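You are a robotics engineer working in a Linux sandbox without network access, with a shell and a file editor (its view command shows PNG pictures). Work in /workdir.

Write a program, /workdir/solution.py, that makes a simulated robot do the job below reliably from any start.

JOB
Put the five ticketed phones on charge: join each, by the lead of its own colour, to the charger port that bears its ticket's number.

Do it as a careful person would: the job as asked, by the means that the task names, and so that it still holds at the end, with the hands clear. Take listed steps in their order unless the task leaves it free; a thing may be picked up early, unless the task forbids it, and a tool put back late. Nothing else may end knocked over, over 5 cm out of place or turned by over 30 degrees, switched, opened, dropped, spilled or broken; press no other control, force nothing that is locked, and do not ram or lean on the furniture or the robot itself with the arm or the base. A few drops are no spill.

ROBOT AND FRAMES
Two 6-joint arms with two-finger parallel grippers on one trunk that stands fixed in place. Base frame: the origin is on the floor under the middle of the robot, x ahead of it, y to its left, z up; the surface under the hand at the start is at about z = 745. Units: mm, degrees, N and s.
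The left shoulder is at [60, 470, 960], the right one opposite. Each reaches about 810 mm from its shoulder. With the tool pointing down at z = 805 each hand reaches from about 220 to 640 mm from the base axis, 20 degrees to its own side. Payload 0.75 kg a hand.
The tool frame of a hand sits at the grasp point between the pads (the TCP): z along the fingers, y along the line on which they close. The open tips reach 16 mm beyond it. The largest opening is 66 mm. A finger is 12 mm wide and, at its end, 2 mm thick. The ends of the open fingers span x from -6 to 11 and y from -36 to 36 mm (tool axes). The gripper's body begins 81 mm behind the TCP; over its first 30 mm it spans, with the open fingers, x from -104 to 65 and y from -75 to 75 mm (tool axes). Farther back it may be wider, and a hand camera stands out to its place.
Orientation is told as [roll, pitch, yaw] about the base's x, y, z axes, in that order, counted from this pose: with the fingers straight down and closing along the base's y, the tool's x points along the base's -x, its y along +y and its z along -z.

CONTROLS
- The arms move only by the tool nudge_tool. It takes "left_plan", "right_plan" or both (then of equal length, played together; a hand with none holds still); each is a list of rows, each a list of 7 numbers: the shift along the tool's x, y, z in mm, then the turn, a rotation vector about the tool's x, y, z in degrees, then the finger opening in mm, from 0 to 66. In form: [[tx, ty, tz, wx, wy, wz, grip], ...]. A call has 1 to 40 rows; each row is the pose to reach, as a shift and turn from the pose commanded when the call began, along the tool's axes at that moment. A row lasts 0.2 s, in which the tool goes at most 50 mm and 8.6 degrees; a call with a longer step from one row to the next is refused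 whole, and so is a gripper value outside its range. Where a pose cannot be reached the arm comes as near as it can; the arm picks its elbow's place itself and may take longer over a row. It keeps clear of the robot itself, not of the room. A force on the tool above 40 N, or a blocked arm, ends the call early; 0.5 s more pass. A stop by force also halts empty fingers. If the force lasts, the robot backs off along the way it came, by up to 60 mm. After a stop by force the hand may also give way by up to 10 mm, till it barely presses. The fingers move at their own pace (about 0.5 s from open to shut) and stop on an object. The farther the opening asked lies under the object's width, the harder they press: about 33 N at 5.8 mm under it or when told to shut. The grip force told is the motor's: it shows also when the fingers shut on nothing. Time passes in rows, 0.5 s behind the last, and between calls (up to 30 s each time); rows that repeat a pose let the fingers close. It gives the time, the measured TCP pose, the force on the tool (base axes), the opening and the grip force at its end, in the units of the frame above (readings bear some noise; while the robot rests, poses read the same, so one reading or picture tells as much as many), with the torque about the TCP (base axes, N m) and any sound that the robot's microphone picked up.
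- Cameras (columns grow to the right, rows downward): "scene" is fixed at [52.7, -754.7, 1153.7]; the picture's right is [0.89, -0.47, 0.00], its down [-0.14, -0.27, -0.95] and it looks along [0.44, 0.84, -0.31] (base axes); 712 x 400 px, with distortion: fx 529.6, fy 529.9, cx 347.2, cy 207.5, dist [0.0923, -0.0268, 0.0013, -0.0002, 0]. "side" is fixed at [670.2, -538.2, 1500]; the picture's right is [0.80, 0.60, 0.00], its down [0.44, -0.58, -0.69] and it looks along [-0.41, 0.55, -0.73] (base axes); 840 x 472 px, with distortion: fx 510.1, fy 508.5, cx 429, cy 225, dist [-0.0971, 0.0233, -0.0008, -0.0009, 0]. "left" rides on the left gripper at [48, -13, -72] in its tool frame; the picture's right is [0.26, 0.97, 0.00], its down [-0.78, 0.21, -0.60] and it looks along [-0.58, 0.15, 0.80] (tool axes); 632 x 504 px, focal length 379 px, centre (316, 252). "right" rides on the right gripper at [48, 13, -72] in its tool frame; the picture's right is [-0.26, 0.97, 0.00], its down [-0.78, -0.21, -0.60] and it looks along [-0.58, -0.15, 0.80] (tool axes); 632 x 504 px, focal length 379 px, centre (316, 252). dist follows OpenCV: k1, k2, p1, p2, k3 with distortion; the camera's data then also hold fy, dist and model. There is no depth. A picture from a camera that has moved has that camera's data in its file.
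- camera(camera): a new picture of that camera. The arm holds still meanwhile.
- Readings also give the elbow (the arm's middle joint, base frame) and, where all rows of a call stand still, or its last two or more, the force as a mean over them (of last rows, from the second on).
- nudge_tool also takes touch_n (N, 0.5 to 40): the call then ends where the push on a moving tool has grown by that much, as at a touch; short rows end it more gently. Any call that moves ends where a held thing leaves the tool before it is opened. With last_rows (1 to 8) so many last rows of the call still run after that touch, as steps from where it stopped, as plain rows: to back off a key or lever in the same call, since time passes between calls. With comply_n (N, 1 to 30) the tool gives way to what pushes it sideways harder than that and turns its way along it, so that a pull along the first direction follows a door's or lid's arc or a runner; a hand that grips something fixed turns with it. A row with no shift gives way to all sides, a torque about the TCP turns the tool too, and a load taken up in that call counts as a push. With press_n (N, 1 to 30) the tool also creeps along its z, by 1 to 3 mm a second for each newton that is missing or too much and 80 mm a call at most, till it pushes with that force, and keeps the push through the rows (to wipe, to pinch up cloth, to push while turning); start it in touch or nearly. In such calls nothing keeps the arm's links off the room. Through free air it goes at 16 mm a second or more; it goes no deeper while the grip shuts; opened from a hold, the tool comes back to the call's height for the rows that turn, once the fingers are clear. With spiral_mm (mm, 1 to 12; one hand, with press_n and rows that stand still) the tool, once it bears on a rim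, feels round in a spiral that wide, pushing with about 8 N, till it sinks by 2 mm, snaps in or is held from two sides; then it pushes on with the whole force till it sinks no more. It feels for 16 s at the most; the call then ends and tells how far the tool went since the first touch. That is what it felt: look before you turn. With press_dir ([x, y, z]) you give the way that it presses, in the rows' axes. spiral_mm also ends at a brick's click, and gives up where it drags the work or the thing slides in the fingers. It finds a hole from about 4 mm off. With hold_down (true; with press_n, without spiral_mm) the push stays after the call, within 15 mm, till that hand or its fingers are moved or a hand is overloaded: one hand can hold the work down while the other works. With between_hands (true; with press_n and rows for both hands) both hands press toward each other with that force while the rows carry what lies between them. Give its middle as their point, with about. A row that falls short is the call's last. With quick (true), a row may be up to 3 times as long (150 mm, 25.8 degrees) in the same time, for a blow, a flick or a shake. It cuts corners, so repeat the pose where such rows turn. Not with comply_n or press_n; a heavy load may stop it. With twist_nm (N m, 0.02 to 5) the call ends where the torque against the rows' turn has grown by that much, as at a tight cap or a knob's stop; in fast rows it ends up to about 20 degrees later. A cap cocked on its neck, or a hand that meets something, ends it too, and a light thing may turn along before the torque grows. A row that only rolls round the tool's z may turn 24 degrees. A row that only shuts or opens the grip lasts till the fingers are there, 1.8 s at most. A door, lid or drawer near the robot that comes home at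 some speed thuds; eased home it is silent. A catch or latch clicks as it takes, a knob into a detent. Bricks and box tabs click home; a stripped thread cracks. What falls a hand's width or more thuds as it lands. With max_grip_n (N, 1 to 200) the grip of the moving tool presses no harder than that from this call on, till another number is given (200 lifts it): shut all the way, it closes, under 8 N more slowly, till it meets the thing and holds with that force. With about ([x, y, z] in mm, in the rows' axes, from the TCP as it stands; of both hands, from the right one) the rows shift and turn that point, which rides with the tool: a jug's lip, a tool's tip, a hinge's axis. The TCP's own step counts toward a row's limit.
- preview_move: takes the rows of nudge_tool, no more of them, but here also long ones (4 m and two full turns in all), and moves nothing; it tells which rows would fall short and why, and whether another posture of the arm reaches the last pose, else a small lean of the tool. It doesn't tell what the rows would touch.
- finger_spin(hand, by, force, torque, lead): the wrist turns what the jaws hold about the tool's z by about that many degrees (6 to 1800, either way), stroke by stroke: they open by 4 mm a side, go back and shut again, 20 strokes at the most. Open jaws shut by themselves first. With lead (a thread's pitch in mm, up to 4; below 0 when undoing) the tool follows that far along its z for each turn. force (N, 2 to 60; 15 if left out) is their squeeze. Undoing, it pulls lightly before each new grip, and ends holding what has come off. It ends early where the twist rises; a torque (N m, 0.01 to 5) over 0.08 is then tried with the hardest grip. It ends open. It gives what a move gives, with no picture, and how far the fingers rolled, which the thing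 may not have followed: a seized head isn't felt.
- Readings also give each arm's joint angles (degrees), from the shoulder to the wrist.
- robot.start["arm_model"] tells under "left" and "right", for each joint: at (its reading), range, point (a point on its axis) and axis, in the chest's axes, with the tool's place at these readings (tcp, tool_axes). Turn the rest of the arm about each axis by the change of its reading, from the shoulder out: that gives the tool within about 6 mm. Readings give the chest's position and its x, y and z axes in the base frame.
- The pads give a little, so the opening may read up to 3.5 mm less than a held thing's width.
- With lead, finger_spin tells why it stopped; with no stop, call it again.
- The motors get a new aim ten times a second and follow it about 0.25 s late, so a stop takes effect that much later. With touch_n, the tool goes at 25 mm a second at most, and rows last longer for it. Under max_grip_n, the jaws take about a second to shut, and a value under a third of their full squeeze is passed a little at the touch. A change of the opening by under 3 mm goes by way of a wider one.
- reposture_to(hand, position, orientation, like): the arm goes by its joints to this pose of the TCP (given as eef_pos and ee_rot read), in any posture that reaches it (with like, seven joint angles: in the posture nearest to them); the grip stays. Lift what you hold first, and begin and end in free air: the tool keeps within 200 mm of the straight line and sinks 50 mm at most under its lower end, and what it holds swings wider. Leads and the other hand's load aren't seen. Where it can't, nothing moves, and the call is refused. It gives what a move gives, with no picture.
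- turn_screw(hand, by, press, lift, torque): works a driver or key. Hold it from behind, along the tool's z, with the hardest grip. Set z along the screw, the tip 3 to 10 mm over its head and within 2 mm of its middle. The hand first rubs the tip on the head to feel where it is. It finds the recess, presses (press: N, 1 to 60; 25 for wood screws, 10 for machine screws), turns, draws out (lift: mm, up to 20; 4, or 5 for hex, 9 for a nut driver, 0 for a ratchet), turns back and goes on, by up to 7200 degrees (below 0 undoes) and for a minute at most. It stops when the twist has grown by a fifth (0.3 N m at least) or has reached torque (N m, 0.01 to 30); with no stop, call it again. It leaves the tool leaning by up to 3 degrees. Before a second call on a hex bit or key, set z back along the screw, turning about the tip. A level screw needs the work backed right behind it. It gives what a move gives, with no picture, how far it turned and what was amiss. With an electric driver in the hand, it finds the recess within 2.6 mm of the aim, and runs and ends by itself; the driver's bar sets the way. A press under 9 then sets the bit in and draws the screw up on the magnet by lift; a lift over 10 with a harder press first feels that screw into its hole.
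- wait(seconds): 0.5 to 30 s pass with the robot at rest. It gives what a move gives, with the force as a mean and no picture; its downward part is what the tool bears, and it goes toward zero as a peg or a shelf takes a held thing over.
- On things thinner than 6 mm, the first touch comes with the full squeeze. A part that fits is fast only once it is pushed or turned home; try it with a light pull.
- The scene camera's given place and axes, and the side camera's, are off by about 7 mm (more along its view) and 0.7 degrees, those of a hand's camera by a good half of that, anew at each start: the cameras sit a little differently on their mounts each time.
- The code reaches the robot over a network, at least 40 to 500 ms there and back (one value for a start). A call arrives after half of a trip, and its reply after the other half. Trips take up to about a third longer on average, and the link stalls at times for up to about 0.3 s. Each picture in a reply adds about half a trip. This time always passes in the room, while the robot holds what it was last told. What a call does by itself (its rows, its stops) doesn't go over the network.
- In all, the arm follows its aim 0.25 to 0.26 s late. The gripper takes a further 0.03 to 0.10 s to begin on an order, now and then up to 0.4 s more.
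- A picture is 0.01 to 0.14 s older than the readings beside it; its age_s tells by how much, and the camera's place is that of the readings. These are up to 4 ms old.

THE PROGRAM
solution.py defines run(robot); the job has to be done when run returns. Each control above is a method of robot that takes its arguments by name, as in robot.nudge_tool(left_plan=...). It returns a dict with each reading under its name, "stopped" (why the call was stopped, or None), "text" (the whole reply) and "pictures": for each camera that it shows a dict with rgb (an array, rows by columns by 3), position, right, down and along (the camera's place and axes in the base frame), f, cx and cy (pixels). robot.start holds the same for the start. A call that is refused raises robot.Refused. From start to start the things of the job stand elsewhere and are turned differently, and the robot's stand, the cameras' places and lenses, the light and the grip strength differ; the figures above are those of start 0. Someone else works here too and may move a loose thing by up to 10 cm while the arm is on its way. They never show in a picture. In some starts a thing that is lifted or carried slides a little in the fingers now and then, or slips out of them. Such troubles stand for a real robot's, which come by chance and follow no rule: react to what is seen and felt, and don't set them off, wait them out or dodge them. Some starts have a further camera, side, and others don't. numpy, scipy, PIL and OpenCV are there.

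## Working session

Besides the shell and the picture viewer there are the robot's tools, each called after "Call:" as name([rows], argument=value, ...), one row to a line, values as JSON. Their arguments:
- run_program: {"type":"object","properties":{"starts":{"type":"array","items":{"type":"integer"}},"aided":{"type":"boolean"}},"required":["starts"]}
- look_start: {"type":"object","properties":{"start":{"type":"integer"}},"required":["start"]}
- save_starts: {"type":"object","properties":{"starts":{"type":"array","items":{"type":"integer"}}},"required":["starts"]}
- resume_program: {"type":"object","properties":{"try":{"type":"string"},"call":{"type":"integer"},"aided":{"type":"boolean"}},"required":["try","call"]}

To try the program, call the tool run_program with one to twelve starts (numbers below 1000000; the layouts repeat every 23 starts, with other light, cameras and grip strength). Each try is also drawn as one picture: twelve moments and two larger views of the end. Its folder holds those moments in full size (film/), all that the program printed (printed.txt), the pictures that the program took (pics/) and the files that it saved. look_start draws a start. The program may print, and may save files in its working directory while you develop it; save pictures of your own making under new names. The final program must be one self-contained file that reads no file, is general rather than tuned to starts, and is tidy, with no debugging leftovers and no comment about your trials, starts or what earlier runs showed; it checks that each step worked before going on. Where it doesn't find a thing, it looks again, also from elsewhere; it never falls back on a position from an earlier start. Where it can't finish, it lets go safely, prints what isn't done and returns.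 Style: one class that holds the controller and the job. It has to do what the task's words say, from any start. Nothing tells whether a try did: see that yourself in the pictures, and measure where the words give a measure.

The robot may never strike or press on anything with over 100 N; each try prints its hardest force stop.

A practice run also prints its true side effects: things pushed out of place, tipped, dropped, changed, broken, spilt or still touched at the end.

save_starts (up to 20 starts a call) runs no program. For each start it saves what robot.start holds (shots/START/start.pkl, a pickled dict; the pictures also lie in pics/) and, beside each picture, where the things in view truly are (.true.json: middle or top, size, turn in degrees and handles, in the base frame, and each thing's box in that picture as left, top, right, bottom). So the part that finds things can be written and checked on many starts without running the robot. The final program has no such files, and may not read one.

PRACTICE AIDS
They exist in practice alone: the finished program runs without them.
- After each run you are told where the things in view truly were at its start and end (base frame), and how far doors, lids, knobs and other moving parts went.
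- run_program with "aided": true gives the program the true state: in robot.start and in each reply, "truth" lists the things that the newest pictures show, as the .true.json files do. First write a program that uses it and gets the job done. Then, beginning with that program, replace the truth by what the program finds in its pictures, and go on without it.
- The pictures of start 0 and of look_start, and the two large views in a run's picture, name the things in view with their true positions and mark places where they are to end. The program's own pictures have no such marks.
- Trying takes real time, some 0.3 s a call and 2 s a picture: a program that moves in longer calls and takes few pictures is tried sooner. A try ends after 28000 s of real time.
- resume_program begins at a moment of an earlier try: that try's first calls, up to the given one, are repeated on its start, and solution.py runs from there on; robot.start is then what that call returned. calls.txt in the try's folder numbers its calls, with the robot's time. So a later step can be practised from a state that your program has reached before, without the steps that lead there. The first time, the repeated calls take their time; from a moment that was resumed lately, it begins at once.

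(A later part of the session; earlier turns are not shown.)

View /workdir/tmp/m.png

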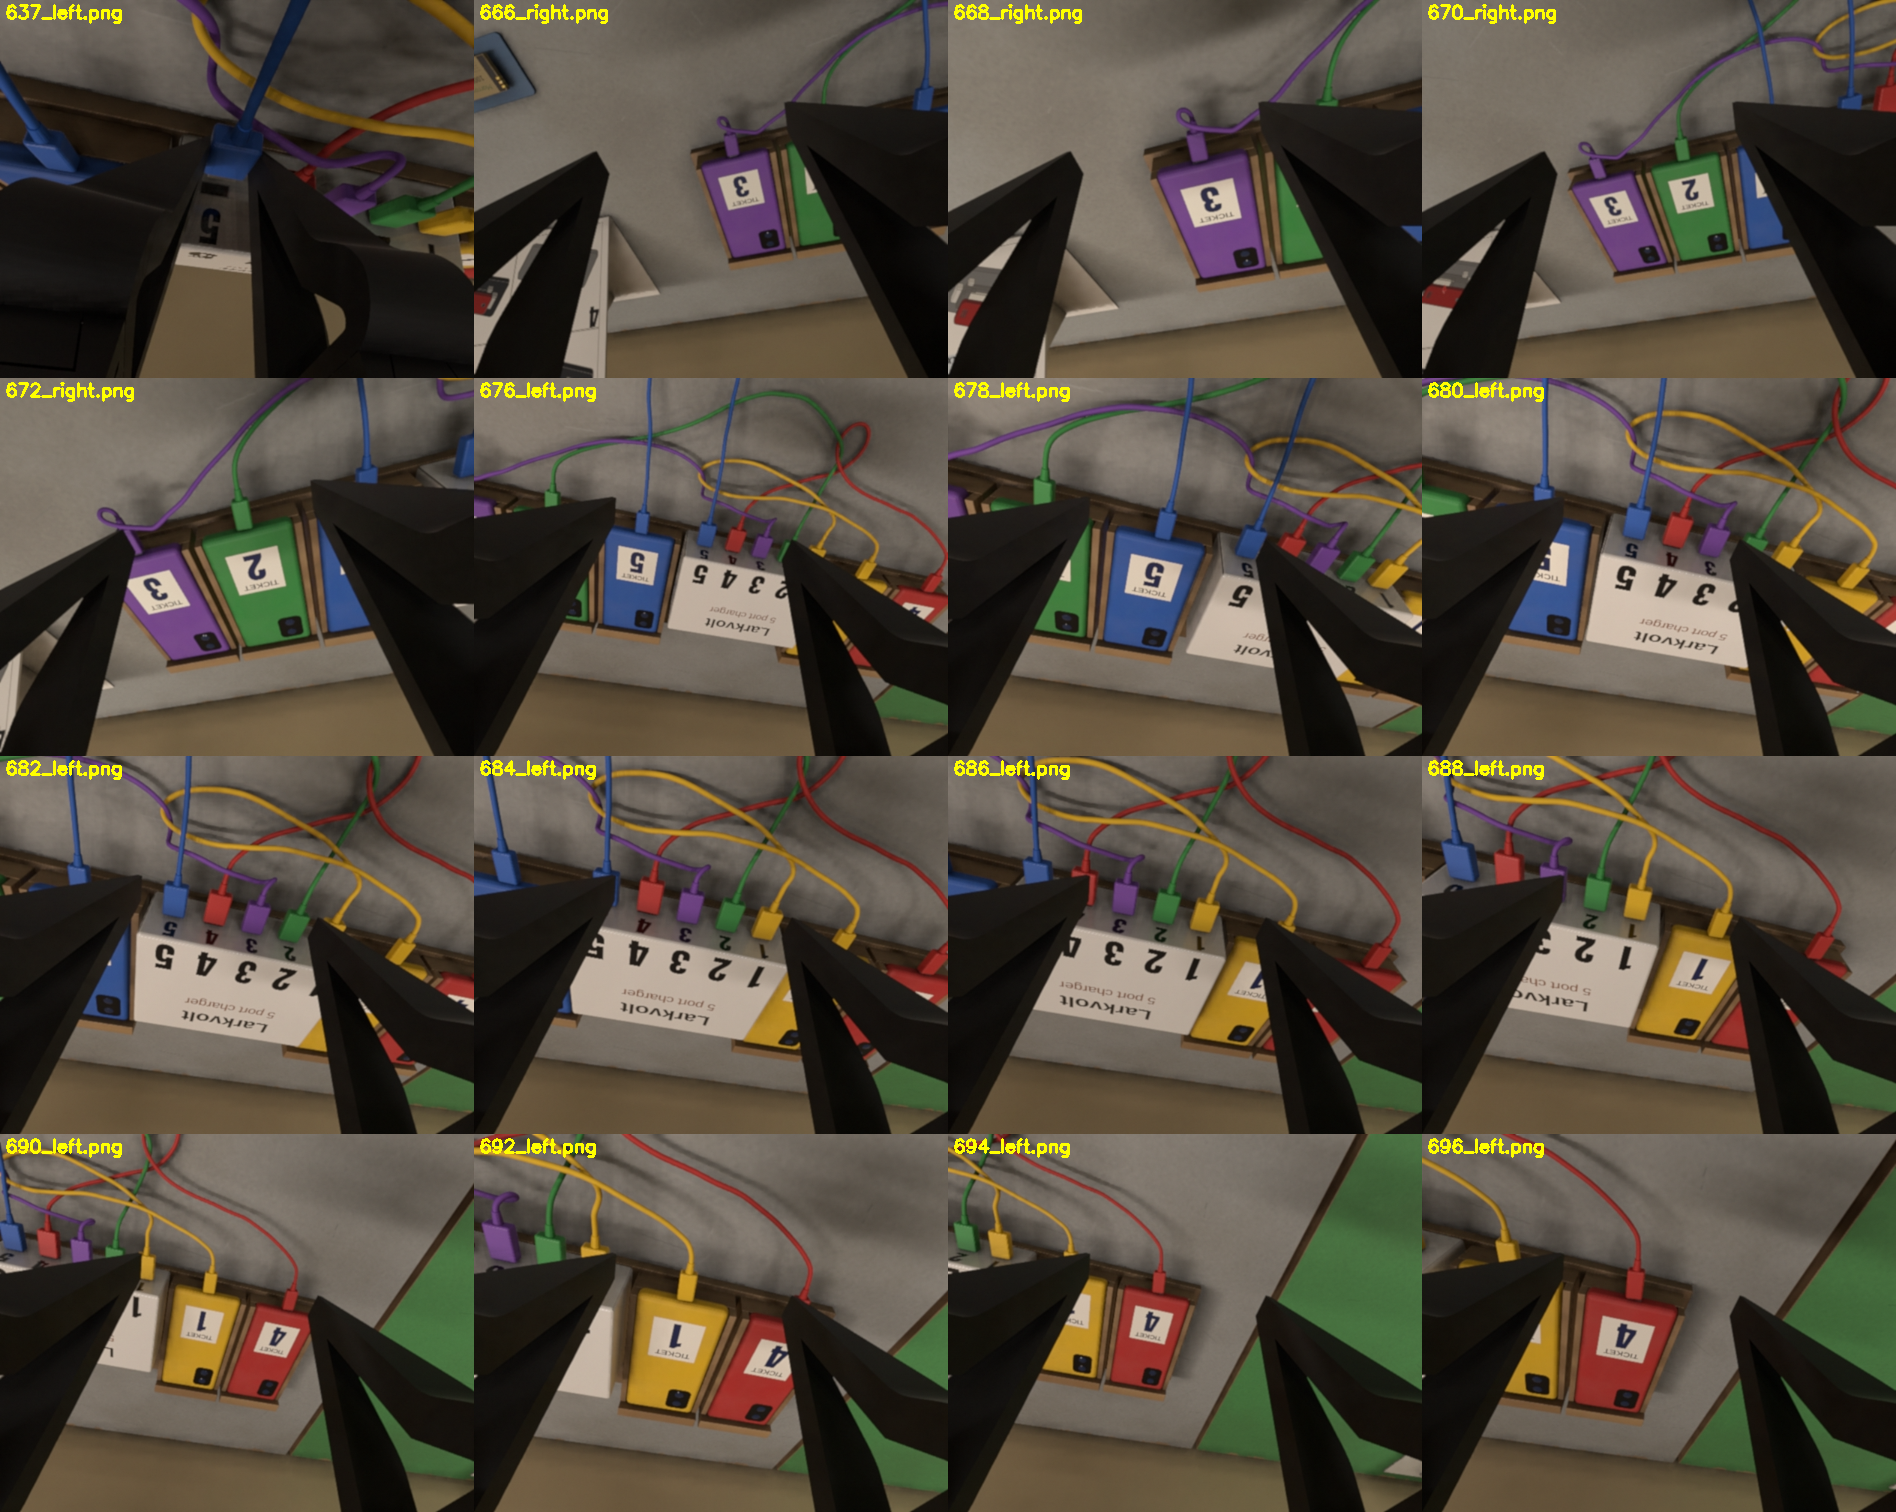

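Call:
run_program(starts=[113,114,115,116,117,118,119,120,121,122,123,134])

```text
start 113: the program ran to its end; ended at 792 s after 529 calls; force stops 0; side effects: none; picture: runs/029_start113/film.png
truly, at the start (base frame, mm): red lead middle [291.0, 108.0, 747.0]; large red plug middle [416.0, 79.0, 749.0], turned -115.0 degrees; small red plug middle [395.0, 32.0, 749.0], turned -115.0 degrees; yellow lead middle [346.0, -285.0, 747.0]; large yellow plug middle [474.0, -267.0, 749.0], turned -93.0 degrees; small yellow plug middle [471.0, -319.0, 749.0], turned -93.0 degrees; blue lead middle [309.0, 331.0, 747.0]; large blue plug middle [431.0, 289.0, 749.0], turned -121.0 degrees; small blue plug middle [405.0, 245.0, 749.0], turned -121.0 degrees; green lead middle [359.0, 198.0, 747.0]; large green plug middle [484.0, 230.0, 749.0], turned -87.0 degrees; small green plug middle [487.0, 178.0, 749.0], turned -87.0 degrees; purple lead middle [313.0, -55.0, 747.0]; large purple plug middle [435.0, -100.0, 749.0], turned -122.0 degrees; small purple plug middle [407.0, -144.0, 749.0], turned -122.0 degrees; blue phone middle [600.0, -75.0, 785.0], turned -90.0 degrees
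truly, at the end (base frame, mm): red lead middle [427.0, 151.0, 775.0]; large red plug middle [516.0, 24.0, 784.0], turned -91.0 degrees; small red plug middle [516.0, 274.0, 785.0], turned -89.0 degrees; yellow lead middle [403.0, 143.0, 766.0]; large yellow plug middle [515.0, 117.0, 785.0], turned 90.0 degrees; small yellow plug middle [516.0, 184.0, 785.0], turned 91.0 degrees; blue lead middle [392.0, -37.0, 769.0]; large blue plug middle [515.0, -8.0, 785.0], turned -88.0 degrees; small blue plug middle [515.0, -75.0, 785.0], turned 89.0 degrees; green lead middle [406.0, -40.0, 760.0]; large green plug middle [515.0, 85.0, 785.0], turned -88.0 degrees; small green plug middle [516.0, -164.0, 785.0], turned -91.0 degrees; purple lead middle [422.0, -100.0, 762.0]; large purple plug middle [516.0, 54.0, 784.0], turned 92.0 degrees; small purple plug middle [515.0, -254.0, 784.0], turned -94.0 degrees; stained battery middle [390.0, -480.0, 761.0], turned -90.0 degrees

start 114: the program ran to its end; ended at 1246 s after 724 calls; force stops 0; side effects: none; picture: runs/029_start114/film.png
truly, at the start (base frame, mm): red lead middle [307.0, 34.0, 747.0]; large red plug middle [436.0, 33.0, 749.0], turned -102.0 degrees; small red plug middle [425.0, -17.0, 749.0], turned -102.0 degrees; yellow lead middle [279.0, -270.0, 747.0]; large yellow plug middle [396.0, -214.0, 749.0], turned -76.0 degrees; small yellow plug middle [408.0, -265.0, 749.0], turned -76.0 degrees; blue lead middle [364.0, 386.0, 747.0]; large blue plug middle [491.0, 365.0, 749.0], turned -111.0 degrees; small blue plug middle [473.0, 317.0, 749.0], turned -111.0 degrees; green lead middle [327.0, 209.0, 747.0]; large green plug middle [456.0, 210.0, 749.0], turned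 -101.0 degrees; small green plug middle [446.0, 159.0, 749.0], turned -101.0 degrees; purple lead middle [335.0, -160.0, 747.0]; large purple plug middle [446.0, -93.0, 749.0], turned -71.0 degrees; small purple plug middle [463.0, -142.0, 749.0], turned -71.0 degrees; green phone middle [600.0, -165.0, 785.0], turned -90.0 degrees
truly, at the end (base frame, mm): red lead middle [426.0, 151.0, 763.0]; large red plug middle [515.0, 25.0, 785.0], turned -92.0 degrees; small red plug middle [516.0, 275.0, 785.0], turned -89.0 degrees; yellow lead middle [402.0, 137.0, 768.0]; large yellow plug middle [515.0, 117.0, 785.0], turned 89.0 degrees; small yellow plug middle [516.0, 185.0, 785.0], turned 91.0 degrees; blue lead middle [407.0, -69.0, 762.0]; large blue plug middle [516.0, -7.0, 785.0], turned 90.0 degrees; small blue plug middle [515.0, -75.0, 785.0], turned 88.0 degrees; green lead middle [406.0, -38.0, 762.0]; large green plug middle [516.0, 85.0, 785.0], turned -88.0 degrees; small green plug middle [515.0, -164.0, 785.0], turned -92.0 degrees; purple lead middle [422.0, -98.0, 760.0]; large purple plug middle [516.0, 54.0, 785.0], turned 92.0 degrees; small purple plug middle [516.0, -254.0, 784.0], turned -93.0 degrees; stained battery middle [390.0, -480.0, 761.0], turned -90.0 degrees
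Setback with the large plug for bay 3: the left hand was stopped: stopped in row 15 (left hand): the held thing left the tool; the commanded pose is now the measured one
Setback with the small plug for bay 2: something else came up with it
Setback with the large plug for bay 2: the left hand was stopped: stopped in row 1 (left hand): the held thing left the tool; the commanded pose is now the measured one

start 115: the program ran to its end; ended at 818 s after 564 calls; force stops 0; side effects: none; picture: runs/029_start115/film.png
truly, at the start (base frame, mm): red lead middle [299.0, -27.0, 747.0]; large red plug middle [420.0, 20.0, 749.0], turned -80.0 degrees; small red plug middle [428.0, -31.0, 749.0], turned -80.0 degrees; yellow lead middle [336.0, -199.0, 749.0]; large yellow plug middle [461.0, -238.0, 749.0], turned -116.0 degrees; small yellow plug middle [433.0, -282.0, 749.0], turned -114.0 degrees; blue lead middle [279.0, 167.0, 748.0]; large blue plug middle [371.0, 259.0, 749.0], turned -57.0 degrees; small blue plug middle [396.0, 218.0, 749.0], turned -56.0 degrees; green lead middle [341.0, 134.0, 748.0]; large green plug middle [469.0, 158.0, 749.0], turned -86.0 degrees; small green plug middle [466.0, 106.0, 749.0], turned -94.0 degrees; purple lead middle [292.0, -162.0, 748.0]; large purple plug middle [406.0, -96.0, 749.0], turned -71.0 degrees; small purple plug middle [415.0, -140.0, 749.0], turned -71.0 degrees; yellow phone middle [600.0, 135.0, 785.0], turned -90.0 degrees
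truly, at the end (base frame, mm): red lead middle [436.0, 90.0, 765.0]; large red plug middle [515.0, -26.0, 785.0], turned -91.0 degrees; small red plug middle [516.0, 224.0, 785.0], turned 92.0 degrees; yellow lead middle [397.0, 91.0, 769.0]; large yellow plug middle [515.0, 68.0, 785.0], turned 86.0 degrees; small yellow plug middle [516.0, 135.0, 785.0], turned -88.0 degrees; blue lead middle [443.0, -33.0, 769.0]; large blue plug middle [515.0, -56.0, 785.0], turned 88.0 degrees; small blue plug middle [516.0, -124.0, 785.0], turned -91.0 degrees; green lead middle [428.0, -80.0, 758.0]; large green plug middle [516.0, 36.0, 784.0], turned -89.0 degrees; small green plug middle [515.0, -214.0, 784.0], turned 86.0 degrees; purple lead middle [421.0, -147.0, 760.0]; large purple plug middle [516.0, 5.0, 785.0], turned -89.0 degrees; small purple plug middle [516.0, -304.0, 785.0], turned -92.0 degrees; stained battery middle [390.0, -530.0, 761.0], turned -90.0 degrees

start 116: the program ran to its end; ended at 992 s after 704 calls; force stops 0; side effects: none; picture: runs/029_start116/film.png
truly, at the start (base frame, mm): red lead middle [340.0, 1.0, 748.0]; large red plug middle [438.0, 86.0, 749.0], turned -64.0 degrees; small red plug middle [462.0, 40.0, 749.0], turned -61.0 degrees; yellow lead middle [309.0, -254.0, 747.0]; large yellow plug middle [422.0, -191.0, 749.0], turned -73.0 degrees; small yellow plug middle [437.0, -241.0, 749.0], turned -73.0 degrees; blue lead middle [301.0, 286.0, 747.0]; large blue plug middle [409.0, 358.0, 749.0], turned -67.0 degrees; small blue plug middle [429.0, 310.0, 749.0], turned -67.0 degrees; green lead middle [334.0, 186.0, 747.0]; large green plug middle [464.0, 200.0, 749.0], turned -96.0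 degrees; small green plug middle [456.0, 148.0, 749.0], turned -97.0 degrees; purple lead middle [339.0, 24.0, 749.0]; large purple plug middle [461.0, -15.0, 750.0], turned -122.0 degrees; small purple plug middle [436.0, -64.0, 749.0], turned -118.0 degrees; yellow phone middle [600.0, 235.0, 785.0], turned -90.0 degrees
truly, at the end (base frame, mm): red lead middle [448.0, 175.0, 770.0]; large red plug middle [516.0, 74.0, 785.0], turned -92.0 degrees; small red plug middle [517.0, 324.0, 785.0], turned -90.0 degrees; yellow lead middle [398.0, 190.0, 771.0]; large yellow plug middle [516.0, 167.0, 785.0], turned 90.0 degrees; small yellow plug middle [516.0, 234.0, 786.0], turned -88.0 degrees; blue lead middle [392.0, 20.0, 770.0]; large blue plug middle [515.0, 43.0, 785.0], turned -89.0 degrees; small blue plug middle [516.0, -24.0, 785.0], turned 89.0 degrees; green lead middle [414.0, 10.0, 762.0]; large green plug middle [515.0, 135.0, 785.0], turned -89.0 degrees; small green plug middle [516.0, -114.0, 785.0], turned 89.0 degrees; purple lead middle [437.0, -26.0, 762.0]; large purple plug middle [516.0, 105.0, 784.0], turned -91.0 degrees; small purple plug middle [516.0, -204.0, 785.0], turned -91.0 degrees; stained battery middle [390.0, -430.0, 761.0], turned -90.0 degrees
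Setback with the small plug for bay 2: something else came up with it

start 117: the program ran to its end; ended at 1046 s after 631 calls; force stops 0; side effects: none; picture: runs/029_start117/film.png
truly, at the start (base frame, mm): red lead middle [301.0, -35.0, 749.0]; large red plug middle [400.0, 25.0, 749.0], turned -77.0 degrees; small red plug middle [440.0, -19.0, 749.0], turned -80.0 degrees; yellow lead middle [359.0, -283.0, 747.0]; large yellow plug middle [483.0, -245.0, 749.0], turned -85.0 degrees; small yellow plug middle [488.0, -297.0, 749.0], turned -85.0 degrees; blue lead middle [299.0, 313.0, 747.0]; large blue plug middle [427.0, 292.0, 749.0], turned -111.0 degrees; small blue plug middle [408.0, 243.0, 749.0], turned -111.0 degrees; green lead middle [302.0, 144.0, 747.0]; large green plug middle [419.0, 198.0, 749.0], turned -77.0 degrees; small green plug middle [430.0, 148.0, 749.0], turned -77.0 degrees; purple lead middle [314.0, -67.0, 747.0]; large purple plug middle [443.0, -75.0, 749.0], turned -101.0 degrees; small purple plug middle [429.0, -125.0, 749.0], turned -107.0 degrees; blue phone middle [600.0, -75.0, 785.0], turned -90.0 degrees
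truly, at the end (base frame, mm): red lead middle [444.0, 144.0, 764.0]; large red plug middle [515.0, 24.0, 785.0], turned -90.0 degrees; small red plug middle [516.0, 273.0, 785.0], turned 94.0 degrees; yellow lead middle [404.0, 139.0, 768.0]; large yellow plug middle [516.0, 117.0, 785.0], turned 90.0 degrees; small yellow plug middle [515.0, 184.0, 785.0], turned 92.0 degrees; blue lead middle [405.0, -64.0, 763.0]; large blue plug middle [516.0, -7.0, 785.0], turned 90.0 degrees; small blue plug middle [516.0, -76.0, 785.0], turned 90.0 degrees; green lead middle [430.0, -6.0, 760.0]; large green plug middle [515.0, 87.0, 784.0], turned -94.0 degrees; small green plug middle [516.0, -164.0, 785.0], turned 88.0 degrees; purple lead middle [425.0, -99.0, 762.0]; large purple plug middle [515.0, 55.0, 785.0], turned 91.0 degrees; small purple plug middle [516.0, -255.0, 785.0], turned -91.0 degrees; stained battery middle [390.0, -480.0, 761.0], turned -90.0 degrees

start 118: the program ran to its end; ended at 901 s after 613 calls; force stops 0; side effects: none; picture: runs/029_start118/film.png
truly, at the start (base frame, mm): red lead middle [337.0, 97.0, 747.0]; large red plug middle [461.0, 129.0, 749.0], turned -87.0 degrees; small red plug middle [464.0, 77.0, 749.0], turned -87.0 degrees; yellow lead middle [289.0, -178.0, 747.0]; large yellow plug middle [410.0, -132.0, 749.0], turned -81.0 degrees; small yellow plug middle [419.0, -183.0, 749.0], turned -81.0 degrees; blue lead middle [341.0, 259.0, 748.0]; large blue plug middle [439.0, 340.0, 749.0], turned -70.0 degrees; small blue plug middle [468.0, 293.0, 749.0], turned -61.0 degrees; green lead middle [297.0, 283.0, 748.0]; large green plug middle [417.0, 237.0, 750.0], turned -125.0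 degrees; small green plug middle [389.0, 193.0, 749.0], turned -120.0 degrees; purple lead middle [312.0, -71.0, 747.0]; large purple plug middle [437.0, -39.0, 749.0], turned -88.0 degrees; small purple plug middle [439.0, -91.0, 749.0], turned -88.0 degrees; blue phone middle [600.0, -25.0, 785.0], turned -90.0 degrees
truly, at the end (base frame, mm): red lead middle [441.0, 181.0, 763.0]; large red plug middle [516.0, 74.0, 784.0], turned -91.0 degrees; small red plug middle [515.0, 324.0, 784.0], turned -84.0 degrees; yellow lead middle [410.0, 163.0, 769.0]; large yellow plug middle [516.0, 167.0, 785.0], turned 90.0 degrees; small yellow plug middle [516.0, 234.0, 785.0], turned 91.0 degrees; blue lead middle [391.0, 6.0, 771.0]; large blue plug middle [515.0, 43.0, 785.0], turned -89.0 degrees; small blue plug middle [516.0, -25.0, 785.0], turned 89.0 degrees; green lead middle [426.0, 34.0, 758.0]; large green plug middle [516.0, 136.0, 784.0], turned -92.0 degrees; small green plug middle [516.0, -114.0, 785.0], turned 87.0 degrees; purple lead middle [427.0, -48.0, 760.0]; large purple plug middle [516.0, 105.0, 785.0], turned 91.0 degrees; small purple plug middle [516.0, -204.0, 785.0], turned -92.0 degrees; stained battery middle [390.0, -430.0, 761.0], turned -90.0 degrees
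Setback with the large plug for bay 1: the right hand was stopped: stopped in row 9 (right hand): the held thing left the tool; the commanded pose is now the measured one

start 119: the program ran to its end; ended at 1550 s after 983 calls; force stops 0; side effects: none; picture: runs/029_start119/film.png
truly, at the start (base frame, mm): red lead middle [290.0, -80.0, 749.0]; large red plug middle [390.0, 10.0, 749.0], turned -64.0 degrees; small red plug middle [409.0, -47.0, 749.0], turned -54.0 degrees; yellow lead middle [324.0, -335.0, 747.0]; large yellow plug middle [444.0, -285.0, 749.0], turned -79.0 degrees; small yellow plug middle [453.0, -336.0, 749.0], turned -79.0 degrees; blue lead middle [295.0, 267.0, 748.0]; large blue plug middle [422.0, 253.0, 749.0], turned -104.0 degrees; small blue plug middle [409.0, 203.0, 749.0], turned -111.0 degrees; green lead middle [355.0, 180.0, 748.0]; large green plug middle [475.0, 159.0, 749.0], turned -115.0 degrees; small green plug middle [468.0, 107.0, 749.0], turned -107.0 degrees; purple lead middle [271.0, -103.0, 748.0]; large purple plug middle [400.0, -118.0, 750.0], turned -105.0 degrees; small purple plug middle [383.0, -165.0, 749.0], turned -106.0 degrees; green phone middle [600.0, -215.0, 785.0], turned -90.0 degrees
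truly, at the end (base frame, mm): red lead middle [437.0, 72.0, 775.0]; large red plug middle [515.0, -25.0, 785.0], turned -95.0 degrees; small red plug middle [516.0, 224.0, 785.0], turned 92.0 degrees; yellow lead middle [413.0, 109.0, 775.0]; large yellow plug middle [515.0, 68.0, 785.0], turned 86.0 degrees; small yellow plug middle [515.0, 134.0, 785.0], turned 91.0 degrees; blue lead middle [462.0, -39.0, 779.0]; large blue plug middle [515.0, -57.0, 785.0], turned 89.0 degrees; small blue plug middle [514.0, -125.0, 785.0], turned 89.0 degrees; green lead middle [428.0, -63.0, 772.0]; large green plug middle [515.0, 36.0, 784.0], turned -93.0 degrees; small green plug middle [515.0, -214.0, 785.0], turned 86.0 degrees; purple lead middle [428.0, -131.0, 764.0]; large purple plug middle [514.0, 3.0, 785.0], turned -84.0 degrees; small purple plug middle [516.0, -304.0, 785.0], turned -92.0 degrees; stained battery middle [390.0, -530.0, 761.0], turned -90.0 degrees
Setback with the small plug for bay 5: the fingers did not close on it alone
Setback with the small plug for bay 3: the other hand did not get hold of it
Setback with the large plug for bay 3: the left hand was stopped: stopped in row 9 (left hand): the held thing left the tool; the commanded pose is now the measured one

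start 120: the program ran to its end; ended at 1031 s after 608 calls; force stops 0; side effects: none; picture: runs/029_start120/film.png
truly, at the start (base frame, mm): red lead middle [311.0, -10.0, 747.0]; large red plug middle [435.0, 26.0, 749.0], turned -86.0 degrees; small red plug middle [438.0, -26.0, 749.0], turned -86.0 degrees; yellow lead middle [375.0, -360.0, 747.0]; large yellow plug middle [466.0, -267.0, 749.0], turned -56.0 degrees; small yellow plug middle [495.0, -310.0, 749.0], turned -56.0 degrees; blue lead middle [293.0, 298.0, 747.0]; large blue plug middle [421.0, 313.0, 749.0], turned -95.0 degrees; small blue plug middle [416.0, 261.0, 749.0], turned -95.0 degrees; green lead middle [355.0, 86.0, 747.0]; large green plug middle [481.0, 114.0, 749.0], turned -89.0 degrees; small green plug middle [481.0, 62.0, 749.0], turned -89.0 degrees; purple lead middle [358.0, -115.0, 747.0]; large purple plug middle [487.0, -121.0, 749.0], turned -105.0 degrees; small purple plug middle [474.0, -172.0, 749.0], turned -105.0 degrees; blue phone middle [600.0, -75.0, 785.0], turned -90.0 degrees
truly, at the end (base frame, mm): red lead middle [444.0, 92.0, 770.0]; large red plug middle [514.0, 23.0, 785.0], turned -87.0 degrees; small red plug middle [515.0, 271.0, 785.0], turned -72.0 degrees; yellow lead middle [403.0, 140.0, 768.0]; large yellow plug middle [515.0, 117.0, 785.0], turned 90.0 degrees; small yellow plug middle [516.0, 185.0, 785.0], turned 92.0 degrees; blue lead middle [404.0, -67.0, 763.0]; large blue plug middle [515.0, -7.0, 785.0], turned 89.0 degrees; small blue plug middle [515.0, -75.0, 785.0], turned 88.0 degrees; green lead middle [423.0, -11.0, 762.0]; large green plug middle [515.0, 86.0, 785.0], turned -89.0 degrees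; small green plug middle [515.0, -164.0, 784.0], turned -93.0 degrees; purple lead middle [426.0, -96.0, 761.0]; large purple plug middle [515.0, 54.0, 785.0], turned 91.0 degrees; small purple plug middle [515.0, -254.0, 784.0], turned -93.0 degrees; stained battery middle [390.0, -480.0, 761.0], turned -90.0 degrees

start 121: the program ran to its end; ended at 1070 s after 652 calls; force stops 0; side effects: none; picture: runs/029_start121/film.png
truly, at the start (base frame, mm): red lead middle [352.0, 51.0, 748.0]; large red plug middle [479.0, 75.0, 749.0], turned -89.0 degrees; small red plug middle [477.0, 22.0, 749.0], turned -90.0 degrees; yellow lead middle [354.0, -228.0, 748.0]; large yellow plug middle [476.0, -267.0, 749.0], turned -121.0 degrees; small yellow plug middle [453.0, -313.0, 749.0], turned -121.0 degrees; blue lead middle [355.0, 385.0, 747.0]; large blue plug middle [477.0, 343.0, 749.0], turned -120.0 degrees; small blue plug middle [451.0, 299.0, 749.0], turned -120.0 degrees; green lead middle [277.0, 84.0, 748.0]; large green plug middle [379.0, 163.0, 749.0], turned -64.0 degrees; small green plug middle [401.0, 116.0, 749.0], turned -63.0 degrees; purple lead middle [315.0, -135.0, 748.0]; large purple plug middle [452.0, -122.0, 749.0], turned -95.0 degrees; small purple plug middle [428.0, -168.0, 749.0], turned -93.0 degrees; yellow phone middle [600.0, 185.0, 785.0], turned -90.0 degrees
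truly, at the end (base frame, mm): red lead middle [442.0, 145.0, 764.0]; large red plug middle [517.0, 24.0, 785.0], turned -90.0 degrees; small red plug middle [516.0, 274.0, 785.0], turned -85.0 degrees; yellow lead middle [404.0, 138.0, 767.0]; large yellow plug middle [516.0, 117.0, 785.0], turned 90.0 degrees; small yellow plug middle [515.0, 185.0, 784.0], turned 92.0 degrees; blue lead middle [393.0, -36.0, 767.0]; large blue plug middle [516.0, -8.0, 785.0], turned -88.0 degrees; small blue plug middle [516.0, -74.0, 784.0], turned 89.0 degrees; green lead middle [405.0, -36.0, 761.0]; large green plug middle [516.0, 86.0, 785.0], turned -89.0 degrees; small green plug middle [515.0, -165.0, 784.0], turned -94.0 degrees; purple lead middle [429.0, -101.0, 758.0]; large purple plug middle [516.0, 54.0, 785.0], turned 91.0 degrees; small purple plug middle [516.0, -255.0, 784.0], turned -91.0 degrees; stained battery middle [390.0, -480.0, 761.0], turned -90.0 degrees

start 122: the program ran to its end; ended at 942 s after 609 calls; force stops 0; side effects: none; picture: runs/029_start122/film.png
truly, at the start (base frame, mm): red lead middle [295.0, 2.0, 747.0]; large red plug middle [413.0, 55.0, 749.0], turned -77.0 degrees; small red plug middle [424.0, 5.0, 749.0], turned -77.0 degrees; yellow lead middle [332.0, -226.0, 747.0]; large yellow plug middle [460.0, -210.0, 749.0], turned -94.0 degrees; small yellow plug middle [456.0, -262.0, 749.0], turned -94.0 degrees; blue lead middle [358.0, 253.0, 747.0]; large blue plug middle [458.0, 342.0, 749.0], turned -59.0 degrees; small blue plug middle [475.0, 293.0, 749.0], turned -62.0 degrees; green lead middle [354.0, 210.0, 749.0]; large green plug middle [483.0, 233.0, 749.0], turned -93.0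 degrees; small green plug middle [478.0, 181.0, 749.0], turned -94.0 degrees; purple lead middle [358.0, -67.0, 747.0]; large purple plug middle [480.0, -24.0, 749.0], turned -82.0 degrees; small purple plug middle [487.0, -75.0, 749.0], turned -82.0 degrees; green phone middle [600.0, -165.0, 785.0], turned -90.0 degrees
truly, at the end (base frame, mm): red lead middle [420.0, 143.0, 774.0]; large red plug middle [515.0, 24.0, 785.0], turned -91.0 degrees; small red plug middle [515.0, 273.0, 784.0], turned -83.0 degrees; yellow lead middle [406.0, 135.0, 763.0]; large yellow plug middle [515.0, 117.0, 785.0], turned 90.0 degrees; small yellow plug middle [515.0, 184.0, 785.0], turned 91.0 degrees; blue lead middle [392.0, -41.0, 776.0]; large blue plug middle [516.0, -7.0, 785.0], turned 89.0 degrees; small blue plug middle [516.0, -74.0, 785.0], turned -90.0 degrees; green lead middle [421.0, -41.0, 759.0]; large green plug middle [515.0, 85.0, 785.0], turned -89.0 degrees; small green plug middle [516.0, -164.0, 785.0], turned 90.0 degrees; purple lead middle [421.0, -95.0, 761.0]; large purple plug middle [516.0, 54.0, 785.0], turned -89.0 degrees; small purple plug middle [516.0, -254.0, 784.0], turned -90.0 degrees; stained battery middle [390.0, -480.0, 761.0], turned -90.0 degrees

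start 123: the program ran to its end; ended at 1310 s after 674 calls; force stops 0; side effects: none; picture: runs/029_start123/film.png
truly, at the start (base frame, mm): red lead middle [348.0, 32.0, 748.0]; large red plug middle [468.0, 78.0, 749.0], turned -80.0 degrees; small red plug middle [477.0, 27.0, 749.0], turned -80.0 degrees; yellow lead middle [288.0, -316.0, 747.0]; large yellow plug middle [373.0, -218.0, 749.0], turned -53.0 degrees; small yellow plug middle [405.0, -260.0, 749.0], turned -53.0 degrees; blue lead middle [345.0, 220.0, 747.0]; large blue plug middle [442.0, 306.0, 749.0], turned -60.0 degrees; small blue plug middle [468.0, 260.0, 749.0], turned -60.0 degrees; green lead middle [272.0, 59.0, 748.0]; large green plug middle [378.0, 134.0, 749.0], turned -67.0 degrees; small green plug middle [396.0, 84.0, 749.0], turned -65.0 degrees; purple lead middle [277.0, -156.0, 747.0]; large purple plug middle [378.0, -75.0, 749.0], turned -63.0 degrees; small purple plug middle [401.0, -121.0, 749.0], turned -63.0 degrees; green phone middle [600.0, -165.0, 785.0], turned -90.0 degrees
truly, at the end (base frame, mm): red lead middle [438.0, 136.0, 767.0]; large red plug middle [516.0, 24.0, 785.0], turned -91.0 degrees; small red plug middle [516.0, 274.0, 785.0], turned -89.0 degrees; yellow lead middle [404.0, 130.0, 769.0]; large yellow plug middle [516.0, 117.0, 785.0], turned 89.0 degrees; small yellow plug middle [516.0, 184.0, 785.0], turned 93.0 degrees; blue lead middle [393.0, -52.0, 779.0]; large blue plug middle [516.0, -6.0, 785.0], turned 88.0 degrees; small blue plug middle [514.0, -76.0, 785.0], turned -90.0 degrees; green lead middle [422.0, -7.0, 762.0]; large green plug middle [516.0, 86.0, 784.0], turned -92.0 degrees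; small green plug middle [516.0, -165.0, 785.0], turned -92.0 degrees; purple lead middle [440.0, -101.0, 773.0]; large purple plug middle [515.0, 54.0, 785.0], turned 92.0 degrees; small purple plug middle [516.0, -254.0, 785.0], turned 88.0 degrees; stained battery middle [390.0, -480.0, 761.0], turned -90.0 degrees

start 134: the program ran to its end; ended at 1188 s after 654 calls; force stops 0; side effects: none; picture: runs/029_start134/film.png
truly, at the start (base frame, mm): red lead middle [332.0, 43.0, 749.0]; large red plug middle [459.0, 65.0, 749.0], turned -89.0 degrees; small red plug middle [458.0, 18.0, 749.0], turned -93.0 degrees; yellow lead middle [285.0, -248.0, 747.0]; large yellow plug middle [394.0, -179.0, 749.0], turned -69.0 degrees; small yellow plug middle [413.0, -227.0, 749.0], turned -69.0 degrees; blue lead middle [322.0, 264.0, 747.0]; large blue plug middle [426.0, 340.0, 749.0], turned -66.0 degrees; small blue plug middle [448.0, 293.0, 749.0], turned -66.0 degrees; green lead middle [337.0, 126.0, 748.0]; large green plug middle [445.0, 200.0, 749.0], turned -63.0 degrees; small green plug middle [463.0, 150.0, 749.0], turned -66.0 degrees; purple lead middle [318.0, -6.0, 748.0]; large purple plug middle [440.0, -39.0, 749.0], turned -117.0 degrees; small purple plug middle [420.0, -89.0, 749.0], turned -111.0 degrees; green phone middle [600.0, -165.0, 785.0], turned -90.0 degrees
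truly, at the end (base frame, mm): red lead middle [462.0, 110.0, 779.0]; large red plug middle [515.0, 23.0, 785.0], turned -87.0 degrees; small red plug middle [515.0, 272.0, 785.0], turned -79.0 degrees; yellow lead middle [401.0, 134.0, 769.0]; large yellow plug middle [516.0, 117.0, 785.0], turned 88.0 degrees; small yellow plug middle [515.0, 184.0, 785.0], turned 95.0 degrees; blue lead middle [405.0, -67.0, 764.0]; large blue plug middle [516.0, -6.0, 785.0], turned 88.0 degrees; small blue plug middle [516.0, -75.0, 785.0], turned 89.0 degrees; green lead middle [459.0, -1.0, 772.0]; large green plug middle [516.0, 86.0, 785.0], turned -91.0 degrees; small green plug middle [515.0, -163.0, 785.0], turned 82.0 degrees; purple lead middle [470.0, -59.0, 783.0]; large purple plug middle [516.0, 54.0, 785.0], turned 91.0 degrees; small purple plug middle [515.0, -253.0, 785.0], turned 86.0 degrees; stained battery middle [390.0, -480.0, 761.0], turned -90.0 degrees
```

```bash
cd /workdir && python - <<'E'
import glob,cv2,numpy as np
def last(d,ks):
    fs=sorted(glob.glob(f'runs/{d}/pics/*.png'),key=lambda f:int(f.split('/')[-1].split('_')[0]))
    out=[]
    for k in ks:
        im=cv2.imread(fs[k]); cv2.putText(im,d+' '+fs[k].split('/')[-1],(5,18),0,0.6,(0,255,255),2); out.append(im)
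    return np.hstack(out)
cv2.imwrite('tmp/m.png',np.vstack([last('029_start120',[-8,-3,-1]),last('029_start119',[-8,-7,-6])]))
E
```

```text
(no output)
```

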